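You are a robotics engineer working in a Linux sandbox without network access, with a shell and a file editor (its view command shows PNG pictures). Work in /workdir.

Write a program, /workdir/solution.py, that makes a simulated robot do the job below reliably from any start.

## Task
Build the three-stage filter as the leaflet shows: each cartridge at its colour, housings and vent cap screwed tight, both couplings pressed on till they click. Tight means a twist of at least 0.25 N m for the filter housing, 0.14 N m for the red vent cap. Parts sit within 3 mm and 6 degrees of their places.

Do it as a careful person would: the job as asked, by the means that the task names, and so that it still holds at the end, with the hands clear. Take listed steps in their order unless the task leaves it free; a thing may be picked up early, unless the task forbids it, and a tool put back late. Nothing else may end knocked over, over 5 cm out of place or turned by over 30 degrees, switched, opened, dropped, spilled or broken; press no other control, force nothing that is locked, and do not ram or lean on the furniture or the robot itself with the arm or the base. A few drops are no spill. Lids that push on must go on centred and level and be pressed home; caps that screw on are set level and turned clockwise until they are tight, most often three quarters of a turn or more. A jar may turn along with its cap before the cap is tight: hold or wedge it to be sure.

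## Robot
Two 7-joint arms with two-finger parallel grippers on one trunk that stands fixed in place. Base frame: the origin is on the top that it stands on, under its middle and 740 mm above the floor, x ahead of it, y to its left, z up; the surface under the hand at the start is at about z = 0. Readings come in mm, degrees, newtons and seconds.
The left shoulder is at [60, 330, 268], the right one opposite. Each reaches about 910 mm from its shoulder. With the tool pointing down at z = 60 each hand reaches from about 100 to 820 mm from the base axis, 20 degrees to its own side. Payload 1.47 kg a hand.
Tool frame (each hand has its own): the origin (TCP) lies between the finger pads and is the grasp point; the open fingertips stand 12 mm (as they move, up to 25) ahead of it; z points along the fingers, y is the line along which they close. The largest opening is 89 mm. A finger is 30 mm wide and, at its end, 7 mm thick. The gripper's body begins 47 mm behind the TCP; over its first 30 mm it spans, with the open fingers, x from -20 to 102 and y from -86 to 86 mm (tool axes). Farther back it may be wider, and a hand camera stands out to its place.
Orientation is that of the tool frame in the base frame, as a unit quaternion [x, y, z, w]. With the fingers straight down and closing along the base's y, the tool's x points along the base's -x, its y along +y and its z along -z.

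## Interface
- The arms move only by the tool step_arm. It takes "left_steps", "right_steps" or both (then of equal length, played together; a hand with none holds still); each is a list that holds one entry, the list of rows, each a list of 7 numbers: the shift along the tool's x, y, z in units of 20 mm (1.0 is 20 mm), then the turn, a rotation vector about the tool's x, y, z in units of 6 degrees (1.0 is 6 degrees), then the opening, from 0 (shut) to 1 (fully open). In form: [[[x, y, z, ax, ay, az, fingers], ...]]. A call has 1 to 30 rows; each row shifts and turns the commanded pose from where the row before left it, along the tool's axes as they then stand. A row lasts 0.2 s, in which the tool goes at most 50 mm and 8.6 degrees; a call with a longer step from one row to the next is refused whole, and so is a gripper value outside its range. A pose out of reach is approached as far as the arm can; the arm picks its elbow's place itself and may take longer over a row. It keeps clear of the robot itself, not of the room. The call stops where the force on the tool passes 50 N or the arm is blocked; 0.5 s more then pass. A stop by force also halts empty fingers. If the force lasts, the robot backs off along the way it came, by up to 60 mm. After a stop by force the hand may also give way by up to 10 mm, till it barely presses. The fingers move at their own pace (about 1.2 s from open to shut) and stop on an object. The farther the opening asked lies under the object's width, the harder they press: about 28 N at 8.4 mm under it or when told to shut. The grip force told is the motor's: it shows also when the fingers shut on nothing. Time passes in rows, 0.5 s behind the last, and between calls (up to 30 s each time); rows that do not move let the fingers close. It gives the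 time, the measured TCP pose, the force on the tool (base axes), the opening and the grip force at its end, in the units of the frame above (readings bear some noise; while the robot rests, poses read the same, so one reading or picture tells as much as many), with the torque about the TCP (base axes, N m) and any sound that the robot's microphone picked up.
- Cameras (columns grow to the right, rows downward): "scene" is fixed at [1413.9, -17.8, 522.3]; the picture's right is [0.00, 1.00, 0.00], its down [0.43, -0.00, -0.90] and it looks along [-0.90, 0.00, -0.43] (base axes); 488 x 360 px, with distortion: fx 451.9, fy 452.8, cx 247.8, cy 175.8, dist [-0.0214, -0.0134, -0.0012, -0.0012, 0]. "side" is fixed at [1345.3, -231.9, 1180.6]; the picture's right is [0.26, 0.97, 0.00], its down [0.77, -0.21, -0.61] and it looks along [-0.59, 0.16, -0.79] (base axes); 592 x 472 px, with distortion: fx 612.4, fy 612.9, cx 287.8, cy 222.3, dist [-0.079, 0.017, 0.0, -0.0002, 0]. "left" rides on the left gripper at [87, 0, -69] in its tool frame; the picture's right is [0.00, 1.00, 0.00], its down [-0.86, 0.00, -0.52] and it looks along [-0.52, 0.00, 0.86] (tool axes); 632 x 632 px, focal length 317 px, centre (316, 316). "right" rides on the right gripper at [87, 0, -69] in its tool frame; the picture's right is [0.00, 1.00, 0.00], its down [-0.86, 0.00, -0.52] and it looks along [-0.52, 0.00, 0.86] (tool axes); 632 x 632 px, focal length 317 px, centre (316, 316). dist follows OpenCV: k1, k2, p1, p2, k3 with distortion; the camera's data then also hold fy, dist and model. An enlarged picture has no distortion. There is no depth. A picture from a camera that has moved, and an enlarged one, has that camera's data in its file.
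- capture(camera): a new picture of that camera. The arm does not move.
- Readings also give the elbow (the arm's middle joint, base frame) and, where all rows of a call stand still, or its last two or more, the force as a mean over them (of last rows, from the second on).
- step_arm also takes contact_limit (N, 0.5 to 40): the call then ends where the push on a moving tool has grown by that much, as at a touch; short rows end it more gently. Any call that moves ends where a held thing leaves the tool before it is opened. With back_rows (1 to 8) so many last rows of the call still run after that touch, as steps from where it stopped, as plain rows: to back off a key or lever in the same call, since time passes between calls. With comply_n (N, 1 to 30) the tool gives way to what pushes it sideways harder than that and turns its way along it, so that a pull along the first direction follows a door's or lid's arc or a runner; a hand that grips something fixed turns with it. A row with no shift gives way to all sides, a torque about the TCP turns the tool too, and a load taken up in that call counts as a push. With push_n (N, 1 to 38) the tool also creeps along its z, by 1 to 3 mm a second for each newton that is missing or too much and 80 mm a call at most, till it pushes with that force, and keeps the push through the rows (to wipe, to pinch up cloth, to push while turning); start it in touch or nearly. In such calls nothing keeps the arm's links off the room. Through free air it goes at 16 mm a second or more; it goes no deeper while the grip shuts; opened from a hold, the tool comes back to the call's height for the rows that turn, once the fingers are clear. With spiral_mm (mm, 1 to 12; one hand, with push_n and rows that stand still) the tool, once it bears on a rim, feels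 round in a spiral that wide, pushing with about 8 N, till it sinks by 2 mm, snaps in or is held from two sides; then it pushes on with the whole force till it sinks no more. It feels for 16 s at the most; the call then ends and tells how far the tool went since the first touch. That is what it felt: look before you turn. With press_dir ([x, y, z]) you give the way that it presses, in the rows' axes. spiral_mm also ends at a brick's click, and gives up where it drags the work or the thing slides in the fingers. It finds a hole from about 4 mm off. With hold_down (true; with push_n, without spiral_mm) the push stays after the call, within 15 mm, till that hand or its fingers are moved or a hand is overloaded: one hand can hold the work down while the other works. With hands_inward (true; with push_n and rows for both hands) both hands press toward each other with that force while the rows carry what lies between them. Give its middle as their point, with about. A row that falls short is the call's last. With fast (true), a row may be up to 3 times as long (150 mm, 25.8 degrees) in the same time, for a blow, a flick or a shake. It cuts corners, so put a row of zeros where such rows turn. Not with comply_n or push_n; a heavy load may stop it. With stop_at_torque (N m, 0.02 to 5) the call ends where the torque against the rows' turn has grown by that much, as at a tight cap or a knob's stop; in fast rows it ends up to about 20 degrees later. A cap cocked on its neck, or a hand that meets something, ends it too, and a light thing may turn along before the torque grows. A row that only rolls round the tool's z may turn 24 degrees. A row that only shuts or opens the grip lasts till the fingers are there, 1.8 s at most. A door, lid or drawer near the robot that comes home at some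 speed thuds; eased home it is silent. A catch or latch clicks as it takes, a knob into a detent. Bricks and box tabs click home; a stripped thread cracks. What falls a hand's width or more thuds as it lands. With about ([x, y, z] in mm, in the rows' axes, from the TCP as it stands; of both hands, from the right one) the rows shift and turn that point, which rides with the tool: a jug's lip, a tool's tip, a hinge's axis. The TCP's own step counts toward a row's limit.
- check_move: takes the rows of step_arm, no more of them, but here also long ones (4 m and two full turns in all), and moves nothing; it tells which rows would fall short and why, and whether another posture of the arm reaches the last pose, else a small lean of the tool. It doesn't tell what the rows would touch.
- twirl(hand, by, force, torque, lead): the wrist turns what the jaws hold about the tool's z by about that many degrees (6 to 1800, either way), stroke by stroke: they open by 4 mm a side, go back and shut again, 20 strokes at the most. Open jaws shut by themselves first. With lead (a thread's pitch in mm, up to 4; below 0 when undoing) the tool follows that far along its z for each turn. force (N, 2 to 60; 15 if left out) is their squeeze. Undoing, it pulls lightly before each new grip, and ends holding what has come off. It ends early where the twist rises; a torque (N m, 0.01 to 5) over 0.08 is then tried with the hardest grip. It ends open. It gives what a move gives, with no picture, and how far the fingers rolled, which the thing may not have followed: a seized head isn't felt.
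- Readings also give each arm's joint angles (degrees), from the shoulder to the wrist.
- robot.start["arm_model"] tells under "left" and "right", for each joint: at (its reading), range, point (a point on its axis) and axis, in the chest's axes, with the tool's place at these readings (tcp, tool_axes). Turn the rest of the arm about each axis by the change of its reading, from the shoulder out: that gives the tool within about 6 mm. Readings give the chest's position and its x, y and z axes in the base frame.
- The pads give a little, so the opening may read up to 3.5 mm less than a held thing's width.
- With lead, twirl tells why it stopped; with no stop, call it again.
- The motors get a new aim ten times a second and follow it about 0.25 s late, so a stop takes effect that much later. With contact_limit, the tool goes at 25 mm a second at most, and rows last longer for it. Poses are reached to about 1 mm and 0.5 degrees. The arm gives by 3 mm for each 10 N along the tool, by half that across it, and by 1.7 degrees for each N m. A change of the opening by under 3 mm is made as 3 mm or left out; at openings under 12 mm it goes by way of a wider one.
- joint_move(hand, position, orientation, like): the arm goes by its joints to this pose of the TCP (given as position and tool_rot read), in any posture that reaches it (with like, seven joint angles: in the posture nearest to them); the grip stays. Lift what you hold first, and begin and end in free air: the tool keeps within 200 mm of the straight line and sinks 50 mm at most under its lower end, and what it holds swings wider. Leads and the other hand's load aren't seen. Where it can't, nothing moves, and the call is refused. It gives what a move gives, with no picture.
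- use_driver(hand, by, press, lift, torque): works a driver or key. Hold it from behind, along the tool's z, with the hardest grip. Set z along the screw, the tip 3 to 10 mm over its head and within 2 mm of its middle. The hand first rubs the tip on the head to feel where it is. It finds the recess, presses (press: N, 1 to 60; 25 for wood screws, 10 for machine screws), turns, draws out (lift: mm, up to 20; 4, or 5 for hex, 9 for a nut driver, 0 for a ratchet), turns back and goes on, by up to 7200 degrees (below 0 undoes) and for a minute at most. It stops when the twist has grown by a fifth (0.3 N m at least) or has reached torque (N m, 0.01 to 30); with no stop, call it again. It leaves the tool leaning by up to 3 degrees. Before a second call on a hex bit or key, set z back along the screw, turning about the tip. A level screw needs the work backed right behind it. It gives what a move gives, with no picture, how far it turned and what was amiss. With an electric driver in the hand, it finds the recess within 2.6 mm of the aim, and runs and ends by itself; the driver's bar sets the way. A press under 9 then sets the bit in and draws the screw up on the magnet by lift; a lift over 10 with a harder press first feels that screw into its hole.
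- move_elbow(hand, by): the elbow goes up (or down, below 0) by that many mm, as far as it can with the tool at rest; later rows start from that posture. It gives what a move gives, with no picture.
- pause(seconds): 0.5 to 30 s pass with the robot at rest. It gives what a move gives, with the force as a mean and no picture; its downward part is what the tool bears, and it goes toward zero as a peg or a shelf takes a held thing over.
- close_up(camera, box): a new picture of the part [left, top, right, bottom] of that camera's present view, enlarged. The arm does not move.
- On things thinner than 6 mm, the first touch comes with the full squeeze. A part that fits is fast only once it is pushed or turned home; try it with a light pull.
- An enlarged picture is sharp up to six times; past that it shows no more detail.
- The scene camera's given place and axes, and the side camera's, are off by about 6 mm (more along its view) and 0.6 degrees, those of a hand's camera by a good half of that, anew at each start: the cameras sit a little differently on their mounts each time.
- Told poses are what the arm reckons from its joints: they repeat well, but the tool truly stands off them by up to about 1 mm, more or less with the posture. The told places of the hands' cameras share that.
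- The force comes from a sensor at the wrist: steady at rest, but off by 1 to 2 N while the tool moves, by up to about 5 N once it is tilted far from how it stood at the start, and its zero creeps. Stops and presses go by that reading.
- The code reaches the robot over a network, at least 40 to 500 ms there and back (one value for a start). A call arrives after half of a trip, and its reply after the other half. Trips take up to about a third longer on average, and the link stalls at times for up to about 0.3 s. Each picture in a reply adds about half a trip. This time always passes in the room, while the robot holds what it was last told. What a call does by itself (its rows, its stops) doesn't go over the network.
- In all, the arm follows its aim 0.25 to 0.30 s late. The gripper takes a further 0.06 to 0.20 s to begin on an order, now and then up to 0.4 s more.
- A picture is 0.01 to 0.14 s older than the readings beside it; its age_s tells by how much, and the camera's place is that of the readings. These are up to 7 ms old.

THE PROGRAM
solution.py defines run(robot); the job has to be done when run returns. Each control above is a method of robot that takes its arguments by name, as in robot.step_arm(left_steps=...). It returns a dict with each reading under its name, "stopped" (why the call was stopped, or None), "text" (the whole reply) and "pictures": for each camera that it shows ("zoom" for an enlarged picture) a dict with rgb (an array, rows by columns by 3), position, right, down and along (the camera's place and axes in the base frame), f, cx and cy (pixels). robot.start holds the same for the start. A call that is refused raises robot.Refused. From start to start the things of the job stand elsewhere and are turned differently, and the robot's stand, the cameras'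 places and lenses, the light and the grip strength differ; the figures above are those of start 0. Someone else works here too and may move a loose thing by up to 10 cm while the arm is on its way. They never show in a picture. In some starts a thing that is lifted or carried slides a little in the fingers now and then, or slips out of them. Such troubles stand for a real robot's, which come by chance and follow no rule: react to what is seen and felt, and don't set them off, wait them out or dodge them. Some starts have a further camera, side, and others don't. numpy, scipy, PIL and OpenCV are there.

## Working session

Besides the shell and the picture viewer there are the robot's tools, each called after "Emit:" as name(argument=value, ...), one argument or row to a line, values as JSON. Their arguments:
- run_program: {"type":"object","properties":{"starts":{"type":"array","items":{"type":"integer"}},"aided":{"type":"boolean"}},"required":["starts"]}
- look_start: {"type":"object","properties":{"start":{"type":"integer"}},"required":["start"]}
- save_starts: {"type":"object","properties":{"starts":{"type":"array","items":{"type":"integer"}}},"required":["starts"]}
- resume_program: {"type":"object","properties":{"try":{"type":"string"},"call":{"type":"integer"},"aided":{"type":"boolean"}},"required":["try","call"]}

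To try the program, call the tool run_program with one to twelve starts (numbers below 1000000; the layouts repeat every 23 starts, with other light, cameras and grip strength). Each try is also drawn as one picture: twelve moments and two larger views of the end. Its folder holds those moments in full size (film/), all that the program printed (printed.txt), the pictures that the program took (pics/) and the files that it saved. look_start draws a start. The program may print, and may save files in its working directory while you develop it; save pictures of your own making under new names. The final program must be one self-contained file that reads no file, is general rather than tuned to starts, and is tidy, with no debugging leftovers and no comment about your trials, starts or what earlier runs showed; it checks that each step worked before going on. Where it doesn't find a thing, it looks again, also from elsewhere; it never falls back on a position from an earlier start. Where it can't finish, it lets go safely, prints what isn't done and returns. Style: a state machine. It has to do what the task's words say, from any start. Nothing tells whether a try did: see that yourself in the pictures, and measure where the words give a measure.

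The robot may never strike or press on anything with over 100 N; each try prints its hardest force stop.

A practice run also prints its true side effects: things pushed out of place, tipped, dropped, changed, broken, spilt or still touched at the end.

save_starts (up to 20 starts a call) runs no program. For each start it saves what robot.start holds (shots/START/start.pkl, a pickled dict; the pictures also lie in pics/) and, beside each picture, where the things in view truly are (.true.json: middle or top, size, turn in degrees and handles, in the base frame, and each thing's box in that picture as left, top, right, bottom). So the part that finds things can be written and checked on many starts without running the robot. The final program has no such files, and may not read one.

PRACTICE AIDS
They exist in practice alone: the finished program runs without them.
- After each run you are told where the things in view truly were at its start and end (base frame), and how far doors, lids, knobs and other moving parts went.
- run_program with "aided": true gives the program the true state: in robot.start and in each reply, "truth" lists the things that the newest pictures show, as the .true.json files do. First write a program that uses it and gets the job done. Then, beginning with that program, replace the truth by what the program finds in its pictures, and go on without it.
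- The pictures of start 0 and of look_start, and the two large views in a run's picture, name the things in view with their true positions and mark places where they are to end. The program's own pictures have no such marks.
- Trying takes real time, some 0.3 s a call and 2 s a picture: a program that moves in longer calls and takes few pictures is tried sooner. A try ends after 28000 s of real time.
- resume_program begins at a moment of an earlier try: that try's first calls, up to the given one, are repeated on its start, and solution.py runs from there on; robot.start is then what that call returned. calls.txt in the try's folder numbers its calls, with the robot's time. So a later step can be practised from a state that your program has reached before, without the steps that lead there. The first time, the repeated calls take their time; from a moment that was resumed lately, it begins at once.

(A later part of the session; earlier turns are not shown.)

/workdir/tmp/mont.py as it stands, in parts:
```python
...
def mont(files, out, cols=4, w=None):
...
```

Emit:
run_program(
  starts=[1023,1013,1014,1022],
  aided=true,
)

```text
start 1023: the program ran to its end; ended at 2204 s after 856 calls; force stops 0; side effects: none; picture: runs/092_start1023/film.png
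truly, at the start (base frame, mm): red seal ring middle [366.0, -100.0, 21.0], turned -15.0 degrees; white sediment cartridge middle [77.0, -168.0, 42.0], turned 14.0 degrees; red seal ring middle [448.0, -123.0, 21.0], turned -15.0 degrees; black carbon cartridge middle [226.0, -52.0, 42.0], turned 143.0 degrees; red seal ring middle [530.0, -146.0, 21.0], turned -15.0 degrees; orange ceramic cartridge middle [187.0, 126.0, 42.0], turned 125.0 degrees; filter housing middle [880.0, -25.0, 29.0], turned 114.0 degrees; filter housing middle [798.0, -168.0, 29.0], turned 122.0 degrees; filter housing middle [756.0, -29.0, 29.0], turned -16.0 degrees; blue hose coupling middle [180.0, 36.0, 13.0], turned -136.0 degrees; green hose coupling middle [148.0, -19.0, 24.0], turned 8.0 degrees; red vent cap middle [624.0, -145.0, 10.0], turned 34.0 degrees; filter leaflet middle [416.0, 319.0, 133.0], turned 5.0 degrees; seal board middle [448.0, -123.0, 11.0], turned -15.0 degrees
truly, at the end (base frame, mm): red seal ring middle [450.0, 40.0, 37.0], turned -105.0 degrees; white sediment cartridge middle [360.0, 40.0, 93.0], turned -18.0 degrees; red seal ring middle [540.0, 41.0, 37.0], turned 120.0 degrees; black carbon cartridge middle [450.0, 40.0, 93.0], turned 141.0 degrees; red seal ring middle [359.0, 40.0, 37.0], turned -2.0 degrees; orange ceramic cartridge middle [540.0, 40.0, 93.0], turned -158.0 degrees; filter housing middle [360.0, 40.0, 96.0], turned -69.0 degrees; filter housing middle [540.0, 40.0, 96.0], turned -100.0 degrees; filter housing middle [450.0, 40.0, 96.0], turned -101.0 degrees; blue hose coupling middle [250.0, 28.0, 63.0], turned -8.0 degrees; green hose coupling middle [650.0, 28.0, 63.0], turned -29.0 degrees; red vent cap middle [607.0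, 60.0, 56.0], turned 56.0 degrees

start 1013: the program ran to its end; ended at 2336 s after 933 calls; force stops 0; side effects: none; picture: runs/092_start1013/film.png
truly, at the start (base frame, mm): red seal ring middle [402.0, -98.0, 21.0], turned 9.0 degrees; white sediment cartridge middle [177.0, -152.0, 42.0], turned 141.0 degrees; red seal ring middle [486.0, -85.0, 21.0], turned 9.0 degrees; black carbon cartridge middle [272.0, -47.0, 42.0], turned 92.0 degrees; red seal ring middle [570.0, -72.0, 21.0], turned 9.0 degrees; orange ceramic cartridge middle [266.0, -237.0, 42.0], turned -71.0 degrees; filter housing middle [842.0, 13.0, 29.0], turned 83.0 degrees; filter housing middle [756.0, -208.0, 29.0], turned -91.0 degrees; filter housing middle [665.0, -130.0, 29.0], turned 94.0 degrees; blue hose coupling middle [196.0, -95.0, 13.0], turned -177.0 degrees; green hose coupling middle [135.0, 201.0, 13.0], turned -27.0 degrees; red vent cap middle [589.0, -179.0, 10.0], turned 139.0 degrees; filter leaflet middle [484.0, 281.0, 133.0], turned -19.0 degrees; seal board middle [486.0, -85.0, 11.0], turned 9.0 degrees
truly, at the end (base frame, mm): red seal ring middle [360.0, 39.0, 37.0], turned -86.0 degrees; white sediment cartridge middle [360.0, 39.0, 93.0], turned 103.0 degrees; red seal ring middle [540.0, 40.0, 37.0], turned -86.0 degrees; black carbon cartridge middle [450.0, 41.0, 93.0], turned 91.0 degrees; red seal ring middle [450.0, 40.0, 37.0], turned 156.0 degrees; orange ceramic cartridge middle [540.0, 40.0, 93.0], turned -111.0 degrees; filter housing middle [540.0, 40.0, 96.0], turned 82.0 degrees; filter housing middle [450.0, 40.0, 96.0], turned -64.0 degrees; filter housing middle [360.0, 40.0, 96.0], turned -35.0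 degrees; blue hose coupling middle [250.0, 28.0, 63.0], turned -150.0 degrees; green hose coupling middle [650.0, 28.0, 63.0], turned -89.0 degrees; red vent cap middle [607.0, 60.0, 56.0], turned 153.0 degrees
fetch: what the right hand held has slipped out

start 1014: the program ran to its end; ended at 2027 s after 1005 calls; force stops 0; side effects: none; picture: runs/092_start1014/film.png
truly, at the start (base frame, mm): red seal ring middle [598.0, 151.0, 21.0], turned -161.0 degrees; white sediment cartridge middle [877.0, 76.0, 42.0], turned 177.0 degrees; red seal ring middle [518.0, 123.0, 21.0], turned -161.0 degrees; black carbon cartridge middle [668.0, 257.0, 42.0], turned -148.0 degrees; red seal ring middle [437.0, 96.0, 21.0], turned -161.0 degrees; orange ceramic cartridge middle [748.0, 137.0, 42.0], turned 112.0 degrees; filter housing middle [208.0, -166.0, 29.0], turned -85.0 degrees; filter housing middle [164.0, -14.0, 29.0], turned -47.0 degrees; filter housing middle [278.0, 122.0, 29.0], turned 172.0 degrees; blue hose coupling middle [798.0, 202.0, 13.0], turned -100.0 degrees; green hose coupling middle [741.0, -96.0, 24.0], turned -178.0 degrees; red vent cap middle [389.0, 278.0, 10.0], turned -46.0 degrees; filter leaflet middle [495.0, -148.0, 133.0], turned 175.0 degrees; seal board middle [518.0, 123.0, 11.0], turned -161.0 degrees
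truly, at the end (base frame, mm): red seal ring middle [589.0, 11.0, 37.0], turned 137.0 degrees; white sediment cartridge middle [590.0, 10.0, 93.0], turned 144.0 degrees; red seal ring middle [501.0, 10.0, 37.0], turned 48.0 degrees; black carbon cartridge middle [500.0, 10.0, 93.0], turned -142.0 degrees; red seal ring middle [410.0, 10.0, 37.0], turned -162.0 degrees; orange ceramic cartridge middle [410.0, 9.0, 93.0], turned -144.0 degrees; filter housing middle [590.0, 10.0, 96.0], turned 88.0 degrees; filter housing middle [500.0, 10.0, 96.0], turned 87.0 degrees; filter housing middle [410.0, 10.0, 96.0], turned 98.0 degrees; blue hose coupling middle [700.0, 22.0, 63.0], turned -139.0 degrees; green hose coupling middle [300.0, 22.0, 63.0], turned 151.0 degrees; red vent cap middle [343.0, -10.0, 56.0], turned -180.0 degrees
fetch: what the right hand held has slipped out
set_aside: what the left hand held has slipped out

start 1022: the program ran to its end; ended at 2149 s after 866 calls; force stops 0; side effects: none; picture: runs/092_start1022/film.png
truly, at the start (base frame, mm): red seal ring middle [395.0, -112.0, 21.0], turned -7.0 degrees; white sediment cartridge middle [233.0, -183.0, 42.0], turned -157.0 degrees; red seal ring middle [479.0, -122.0, 21.0], turned -7.0 degrees; black carbon cartridge middle [494.0, -232.0, 42.0], turned 50.0 degrees; red seal ring middle [564.0, -133.0, 21.0], turned -7.0 degrees; orange ceramic cartridge middle [327.0, -236.0, 42.0], turned 108.0 degrees; filter housing middle [792.0, -5.0, 29.0], turned 56.0 degrees; filter housing middle [808.0, -102.0, 29.0], turned -49.0 degrees; filter housing middle [755.0, -217.0, 29.0], turned -137.0 degrees; blue hose coupling middle [282.0, -101.0, 13.0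], turned 104.0 degrees; green hose coupling middle [243.0, 148.0, 13.0], turned -50.0 degrees; red vent cap middle [654.0, -274.0, 10.0], turned 140.0 degrees; filter leaflet middle [559.0, 197.0, 133.0], turned 7.0 degrees; seal board middle [479.0, -122.0, 11.0], turned -7.0 degrees
truly, at the end (base frame, mm): red seal ring middle [500.0, -10.0, 37.0], turned -53.0 degrees; white sediment cartridge middle [410.0, -11.0, 93.0], turned -160.0 degrees; red seal ring middle [590.0, -10.0, 37.0], turned -18.0 degrees; black carbon cartridge middle [501.0, -10.0, 93.0], turned 50.0 degrees; red seal ring middle [410.0, -10.0, 37.0], turned -97.0 degrees; orange ceramic cartridge middle [591.0, -10.0, 93.0], turned 50.0 degrees; filter housing middle [590.0, -10.0, 96.0], turned -92.0 degrees; filter housing middle [500.0, -10.0, 96.0], turned -100.0 degrees; filter housing middle [410.0, -10.0, 96.0], turned -50.0 degrees; blue hose coupling middle [300.0, -22.0, 63.0], turned 136.0 degrees; green hose coupling middle [700.0, -22.0, 63.0], turned -105.0 degrees; red vent cap middle [657.0, 10.0, 56.0], turned -166.0 degrees
```

```bash
cd /workdir && cp tmp/sol_090.py solution.py; cat runs/091_start1023/pics/509_zoom.json; echo; sed -n '405,432p' runs/091_start1023/calls.txt | tr '\n' ';'; echo; python3 - <<'EOF'
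import glob,re
L=[l.split() for l in open('/workdir/runs/091_start1023/calls.txt')]
pics=sorted(glob.glob('/workdir/runs/091_start1023/pics/*.png'),key=lambda f:int(f.split('/')[-1].split('_')[0]))[4:]
caps=[l for l in L if l[3] in('capture','close_up')]
print(len(pics),len(caps))
for p,c in zip(pics,caps):
    n=int(p.split('/')[-1].split('_')[0])
    if 485<n<530 or 710<n<745 or 820<n<850: print(p.split('/')[-1],c)
EOF
grep -E "ARMPRESS|blocked" runs/092_*/log.txt | cut -c1-200;  grep -E " plan housing" runs/092_start1023/log.txt
```

```text
{"position": [836.9, 116.8, 129.0], "right": [0.8196, 0.2214, 0.5284], "down": [-0.4334, -0.3637, 0.8245], "along": [0.3748, -0.9048, -0.2021], "f": 487.9, "cx": 465.2, "cy": 459.8, "age_s": 0.02}
405 996.1 s step_arm;406 998.4 s step_arm;407 1000.5 s joint_move;408 1002.6 s step_arm;409 1004.1 s pause;410 1004.7 s close_up;411 1006.9 s joint_move;412 1008.6 s joint_move;413 1010.2 s pause;414 1010.8 s close_up;415 1013.4 s joint_move;416 1015.9 s joint_move;417 1017.4 s pause;418 1017.9 s close_up;419 1021.6 s joint_move;420 1023.6 s joint_move;421 1025.2 s pause;422 1025.8 s close_up;423 1029.0 s joint_move;424 1030.5 s pause;425 1031.0 s close_up;426 1033.5 s joint_move;427 1035.5 s joint_move;428 1038.3 s joint_move;429 1040.2 s joint_move;430 1041.7 s pause;431 1042.1 s close_up;432 1045.7 s joint_move;
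197 197
487_zoom.png ['438', '1055.2', 's', 'close_up']
492_zoom.png ['443', '1063.3', 's', 'close_up']
498_zoom.png ['449', '1075.6', 's', 'close_up']
509_zoom.png ['459', '1097.9', 's', 'close_up']
522_left.png ['472', '1128.0', 's', 'capture']
525_left.png ['475', '1132.1', 's', 'capture']
528_left.png ['478', '1136.5', 's', 'capture']
711_zoom.png ['655', '1510.6', 's', 'close_up']
715_zoom.png ['659', '1518.4', 's', 'close_up']
721_zoom.png ['665', '1530.6', 's', 'close_up']
728_zoom.png ['672', '1544.7', 's', 'close_up']
740_left.png ['683', '1572.2', 's', 'capture']
743_left.png ['686', '1577.2', 's', 'capture']
821_zoom.png ['762', '1735.7', 's', 'close_up']
828_zoom.png ['769', '1749.5', 's', 'close_up']
839_zoom.png ['780', '1776.0', 's', 'close_up']
842_zoom.png ['783', '1780.5', 's', 'close_up']
847_left.png ['788', '1792.2', 's', 'capture']
  plan housing left slant 45 stop None 2s
  plan housing right slant 90 stop None 1s
  plan housing right slant 45 stop None 2s
```

```bash
cd /workdir && sed -n '455,472p' runs/091_start1023/calls.txt | tr '\n' ';'; echo; sed -n '670,682p' runs/091_start1023/calls.txt | tr '\n' ';'; echo;  sed -n '767,779p' runs/091_start1023/calls.txt | tr '\n' ';'
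```

```text
455 1092.8 s joint_move;456 1095.3 s step_arm;457 1095.9 s check_move;458 1097.4 s pause;459 1097.9 s close_up;460 1099.5 s step_arm;461 1104.1 s step_arm;462 1106.2 s step_arm;463 1108.7 s step_arm;464 1111.0 s step_arm;465 1112.7 s step_arm;466 1117.5 s step_arm;467 1119.5 s joint_move;468 1121.5 s joint_move;469 1123.4 s joint_move;470 1125.8 s step_arm;471 1127.4 s pause;472 1128.0 s capture;
670 1542.7 s check_move;671 1544.2 s pause;672 1544.7 s close_up;673 1546.3 s step_arm;674 1551.0 s step_arm;675 1553.0 s step_arm;676 1555.4 s step_arm;677 1559.2 s step_arm;678 1561.2 s pause;679 1563.0 s step_arm;680 1568.0 s step_arm;681 1570.2 s joint_move;682 1571.7 s pause;
767 1747.3 s check_move;768 1748.9 s pause;769 1749.5 s close_up;770 1751.1 s step_arm;771 1756.0 s step_arm;772 1757.9 s step_arm;773 1760.2 s step_arm;774 1761.6 s step_arm;775 1766.7 s step_arm;776 1768.9 s joint_move;777 1771.0 s joint_move;778 1773.8 s step_arm;779 1775.4 s pause;
```

```bash
cd /workdir && cat > solution.py <<'EOF'
import numpy as np, re
from scipy.spatial.transform import Rotation
def run(robot):
    def show(tag, r):
        print(tag, 't', r['t'], r['left_position'], 'o', r['left_opening'], 'g', r['left_gripper_force'], 'F', r['left_contact_force'], r.get('stopped'), re.findall(r'heard[^\n]*', r['text']))
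    def truth(tag):
        r = robot.capture(camera='left')
        print('   ', tag, r['t'], [(x['centre'], x.get('tilt')) for x in r['truth'] if 'housing' in x['name']])
    s = robot.start
    R = Rotation.from_quat(s['left_tool_rot']).as_matrix()
    print(np.round(R.T, 2).tolist())
    show('start', s); truth('start')
    show('shut', robot.step_arm(left_steps=[[[0, 0, 0, 0, 0, 0, 0]]])); truth('shut')
    up = (np.array([0, 0, 95 / 12]) @ R / 20).round(2).tolist()
    show('lift', robot.step_arm(left_steps=[[up + [0, 0, 0, 0]] * 12]))
    for i in range(4):
        r = robot.capture(camera='side')
        print('   ', r['t'], [(x['centre'], x.get('tilt')) for x in r['truth'] if 'housing' in x['name']])
EOF
```

```text
(no output)
```

Emit:
resume_program(
  try="091_start1023",
  call=462,
  aided=true,
)

```text
start 1023: the program crashed; ended at 1107 s after 1 calls; force stops 0; side effects: none; picture: runs/093_start1023/film.png
truly, at the start (base frame, mm): red seal ring middle [366.0, -100.0, 21.0], turned -15.0 degrees; white sediment cartridge middle [77.0, -168.0, 42.0], turned 14.0 degrees; red seal ring middle [448.0, -123.0, 21.0], turned -15.0 degrees; black carbon cartridge middle [226.0, -52.0, 42.0], turned 143.0 degrees; red seal ring middle [530.0, -146.0, 21.0], turned -15.0 degrees; orange ceramic cartridge middle [187.0, 126.0, 42.0], turned 125.0 degrees; filter housing middle [880.0, -25.0, 29.0], turned 114.0 degrees; filter housing middle [798.0, -168.0, 29.0], turned 122.0 degrees; filter housing middle [756.0, -29.0, 29.0], turned -16.0 degrees; blue hose coupling middle [180.0, 36.0, 13.0], turned -136.0 degrees; green hose coupling middle [148.0, -19.0, 24.0], turned 8.0 degrees; red vent cap middle [624.0, -145.0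, 10.0], turned 34.0 degrees; filter leaflet middle [416.0, 319.0, 133.0], turned 5.0 degrees; seal board middle [448.0, -123.0, 11.0], turned -15.0 degrees
truly, at the end (base frame, mm): red seal ring middle [450.0, 40.0, 37.0], turned -103.0 degrees; white sediment cartridge middle [360.0, 40.0, 93.0], turned -19.0 degrees; red seal ring middle [540.0, 40.0, 37.0], turned -108.0 degrees; black carbon cartridge middle [450.0, 40.0, 93.0], turned 142.0 degrees; red seal ring middle [360.0, 40.0, 37.0], turned -105.0 degrees; orange ceramic cartridge middle [540.0, 40.0, 93.0], turned 48.0 degrees; filter housing middle [880.0, -26.0, 28.0], turned -168.0 degrees; filter housing middle [798.0, -168.0, 29.0], turned 122.0 degrees; filter housing middle [756.0, -29.0, 29.0], turned -16.0 degrees; blue hose coupling middle [180.0, 36.0, 13.0], turned -136.0 degrees; green hose coupling middle [148.0, -19.0, 24.0], turned 8.0 degrees; red vent cap middle [607.0, 60.0, 56.0], turned 39.0 degrees; seal board middle [450.0, -124.0, 11.0], turned -15.0 degrees
[[0.18, 0.78, -0.6], [0.82, 0.22, 0.53], [0.54, -0.59, -0.6]]
start t 1106.2 [860.5, 7.1, 44.2] o 64.8 g 0.0 F [0.2, 2.1, 2.3] None []
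Traceback (most recent call last):
  File "solution.py", line 12, in run
    show('start', s); truth('start')
                      ~~~~~^^^^^^^^^
  File "solution.py", line 8, in truth
    print('   ', tag, r['t'], [(x['centre'], x.get('tilt')) for x in r['truth'] if 'housing' in x['name']])
                      ~^^^^^
KeyError: 't'
```

```bash
cd /workdir && cat > solution.py <<'EOF'
import numpy as np, re
from scipy.spatial.transform import Rotation
def run(robot):
    def show(tag, r):
        print(tag, 't', r['t'], r['left_position'], 'o', r['left_opening'], 'g', r['left_gripper_force'], 'F', r['left_contact_force'], r.get('stopped'), re.findall(r'heard[^\n]*', r['text']))
    def truth(tag, camera='left'):
        r = robot.capture(camera=camera)
        print('   ', tag, [(x['centre'], x.get('tilt')) for x in r.get('truth', []) if 'housing' in x['name']])
    s = robot.start
    R = Rotation.from_quat(s['left_tool_rot']).as_matrix()
    show('start', s); truth('start')
    show('shut', robot.step_arm(left_steps=[[[0, 0, 0, 0, 0, 0, 0]]])); truth('shut')
    up = (np.array([0, 0, 95 / 12]) @ R / 20).round(2).tolist()
    show('lift', robot.step_arm(left_steps=[[up + [0, 0, 0, 0]] * 12]))
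    for i in range(4):
        truth('after', 'side')
        robot.pause(seconds=0.5)
EOF
```

```text
(no output)
```

Emit:
resume_program(
  try="091_start1023",
  call=462,
  aided=true,
)

```text
start 1023: the program ran to its end; ended at 1123 s after 12 calls; force stops 0; side effects: tri bowl0 is still touched; picture: runs/094_start1023/film.png
truly, at the start (base frame, mm): red seal ring middle [366.0, -100.0, 21.0], turned -15.0 degrees; white sediment cartridge middle [77.0, -168.0, 42.0], turned 14.0 degrees; red seal ring middle [448.0, -123.0, 21.0], turned -15.0 degrees; black carbon cartridge middle [226.0, -52.0, 42.0], turned 143.0 degrees; red seal ring middle [530.0, -146.0, 21.0], turned -15.0 degrees; orange ceramic cartridge middle [187.0, 126.0, 42.0], turned 125.0 degrees; filter housing middle [880.0, -25.0, 29.0], turned 114.0 degrees; filter housing middle [798.0, -168.0, 29.0], turned 122.0 degrees; filter housing middle [756.0, -29.0, 29.0], turned -16.0 degrees; blue hose coupling middle [180.0, 36.0, 13.0], turned -136.0 degrees; green hose coupling middle [148.0, -19.0, 24.0], turned 8.0 degrees; red vent cap middle [624.0, -145.0, 10.0], turned 34.0 degrees; filter leaflet middle [416.0, 319.0, 133.0], turned 5.0 degrees; seal board middle [448.0, -123.0, 11.0], turned -15.0 degrees
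truly, at the end (base frame, mm): red seal ring middle [450.0, 40.0, 37.0], turned -103.0 degrees; white sediment cartridge middle [360.0, 40.0, 93.0], turned -19.0 degrees; red seal ring middle [540.0, 40.0, 37.0], turned -108.0 degrees; black carbon cartridge middle [450.0, 40.0, 93.0], turned 142.0 degrees; red seal ring middle [360.0, 40.0, 37.0], turned -105.0 degrees; orange ceramic cartridge middle [540.0, 40.0, 93.0], turned 48.0 degrees; filter housing middle [879.0, -27.0, 122.0], turned -167.0 degrees; filter housing middle [798.0, -168.0, 29.0], turned 122.0 degrees; filter housing middle [756.0, -29.0, 29.0], turned -16.0 degrees; blue hose coupling middle [180.0, 36.0, 13.0], turned -136.0 degrees; green hose coupling middle [148.0, -19.0, 24.0], turned 8.0 degrees; red vent cap middle [607.0, 60.0, 56.0], turned 39.0 degrees
start t 1106.2 [860.5, 7.1, 44.2] o 64.8 g 0.0 F [0.2, 2.1, 2.3] None []
    start [([880.0, -26.0, 28.0], 90), ([798.0, -168.0, 29.0], 90), ([756.0, -29.0, 29.0], 90)]
shut t 1109.5 [860.8, 7.0, 45.7] o 55.5 g 28.0 F [1.4, 1.4, 5.5] None []
    shut [([880.0, -27.0, 28.0], 90), ([798.0, -168.0, 29.0], 90), ([756.0, -29.0, 29.0], 90)]
lift t 1113.9 [859.7, 7.3, 139.1] o 55.5 g 27.7 F [0.6, 1.6, 1.4] None []
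    after [([879.0, -27.0, 122.0], 90), ([798.0, -168.0, 29.0], 90), ([756.0, -29.0, 29.0], 90)]
    after [([879.0, -27.0, 122.0], 90), ([798.0, -168.0, 29.0], 90), ([756.0, -29.0, 29.0], 90)]
    after [([879.0, -27.0, 122.0], 90), ([798.0, -168.0, 29.0], 90), ([756.0, -29.0, 29.0], 90)]
    after [([879.0, -27.0, 122.0], 90), ([798.0, -168.0, 29.0], 90), ([756.0, -29.0, 29.0], 90)]
```

```bash
cd /workdir && cp solution.py tmp/probe_1023.py && cp tmp/sol_090.py solution.py; ls runs | tail -2
```

```text
093_start1023
094_start1023
```

```bash
cd /workdir && md5sum solution.py tmp/sol_090.py && wc -l solution.py && ls runs | tail -40 && grep -n "open(\|pickle\|truth\|imwrite\|\.save(" solution.py
```

```text
d075158a1072308d050f4ee165b9733e  solution.py
d075158a1072308d050f4ee165b9733e  tmp/sol_090.py
2102 solution.py
086_start191
086_start193
087_start191
088_start191
089_start187
089_start194
089_start196
089_start197
089_start198
089_start202
089_start205
089_start206
090_start1001
090_start1002
090_start1003
090_start1004
090_start1005
090_start1006
090_start1007
090_start1008
090_start1009
090_start1010
090_start1011
090_start1012
091_start1013
091_start1014
091_start1015
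091_start1016
091_start1017
091_start1018
091_start1019
091_start1020
091_start1022
091_start1023
092_start1013
092_start1014
092_start1022
092_start1023
093_start1023
094_start1023
```

```bash
cd /workdir && ls runs/091_start1013 runs/091_start1013/film | head -60; cat tmp/mont.py
```

```text
runs/091_start1013:
calls.txt
film
film.png
pics
printed.txt
solution.py

runs/091_start1013/film:
00_0s.png
01_50s.png
02_117s.png
03_212s.png
04_340s.png
05_554s.png
06_761s.png
07_1046s.png
08_1295s.png
09_1597s.png
10_1885s.png
11_2228s.png
import sys, cv2, numpy as np
def mont(files, out, cols=4, w=None):
    ims=[cv2.imread(f) if isinstance(f,str) else f for f in files]
    ims=[i for i in ims if i is not None]
    if w: ims=[cv2.resize(i,(w,int(i.shape[0]*w/i.shape[1])),interpolation=cv2.INTER_AREA if i.shape[1]>w else cv2.INTER_CUBIC) for i in ims]
    H=max(i.shape[0] for i in ims); W=max(i.shape[1] for i in ims)
    rows=(len(ims)+cols-1)//cols
    M=np.zeros((rows*H,cols*W,3),np.uint8)
    for k,i in enumerate(ims):
        M[(k//cols)*H:(k//cols)*H+i.shape[0],(k%cols)*W:(k%cols)*W+i.shape[1]]=i
    cv2.imwrite(out,M)
if __name__=='__main__':
    mont(sys.argv[4:],sys.argv[1],int(sys.argv[2]),int(sys.argv[3]) or None)
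```

```bash
cd /workdir && python3 -c "
import cv2
im=cv2.imread('runs/091_start1013/film.png'); print(im.shape)
im=cv2.imread('runs/091_start1013/film/11_2228s.png'); print(im.shape)
"; for s in 1013 1014 1015 1016 1017 1018 1019 1020 1022 1023; do echo == $s; md5sum runs/091_start$s/solution.py; tail -5 runs/091_start$s/printed.txt; done
```

```text
(1000, 1280, 3)
(400, 640, 3)
== 1013
d075158a1072308d050f4ee165b9733e  runs/091_start1013/solution.py
== 1014
d075158a1072308d050f4ee165b9733e  runs/091_start1014/solution.py
fetch: the fingers didn't get the vent cap
== 1015
d075158a1072308d050f4ee165b9733e  runs/091_start1015/solution.py
fetch_ring: the ring doesn't lean on its peg
== 1016
d075158a1072308d050f4ee165b9733e  runs/091_start1016/solution.py
== 1017
d075158a1072308d050f4ee165b9733e  runs/091_start1017/solution.py
== 1018
d075158a1072308d050f4ee165b9733e  runs/091_start1018/solution.py
== 1019
d075158a1072308d050f4ee165b9733e  runs/091_start1019/solution.py
fetch_ring: the ring doesn't lean on its peg
fetch: the fingers didn't get the housing
set_on_seat: what the right hand held has slipped out
set_on_seat: what the left hand held has slipped out
== 1020
d075158a1072308d050f4ee165b9733e  runs/091_start1020/solution.py
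fetch: what the left hand held has slipped out
== 1022
d075158a1072308d050f4ee165b9733e  runs/091_start1022/solution.py
== 1023
d075158a1072308d050f4ee165b9733e  runs/091_start1023/solution.py
not done: the housing at (-90.0, 0.0) on the manifold
not done: the housing at (0.0, 0.0) on the manifold
not done: the housing at (90.0, 0.0) on the manifold
not done: the blue coupling at (-200.0, -12.0) on the manifold
not done: the green coupling at (200.0, -12.0) on the manifold
```

View /workdir/runs/091_start1013/film.png

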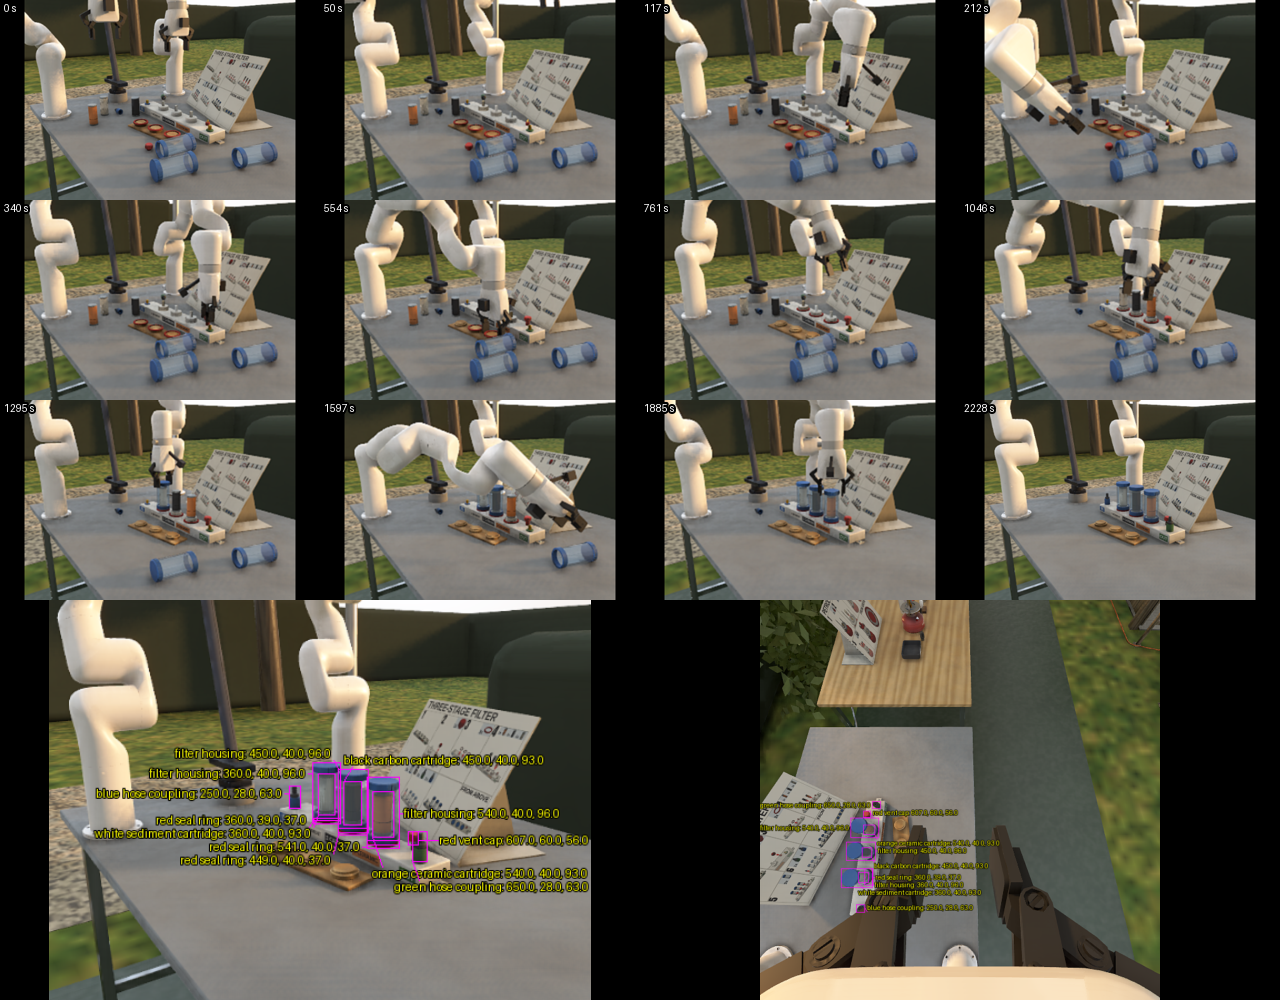

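```bash
cd /workdir && python3 - <<'E'
import cv2, glob, sys
sys.path.insert(0,'tmp')
from mont import mont
ims=[]
for s in (1014,1015,1016,1017,1018,1019,1020,1022,1023):
    f=sorted(glob.glob(f'runs/091_start{s}/film/*.png'))[-1]
    im=cv2.imread(f); cv2.putText(im,str(s),(5,25),0,0.9,(0,255,255),2); ims.append(im)
mont(ims,'tmp/ends_091.png',3)
E
```

```text
(no output)
```

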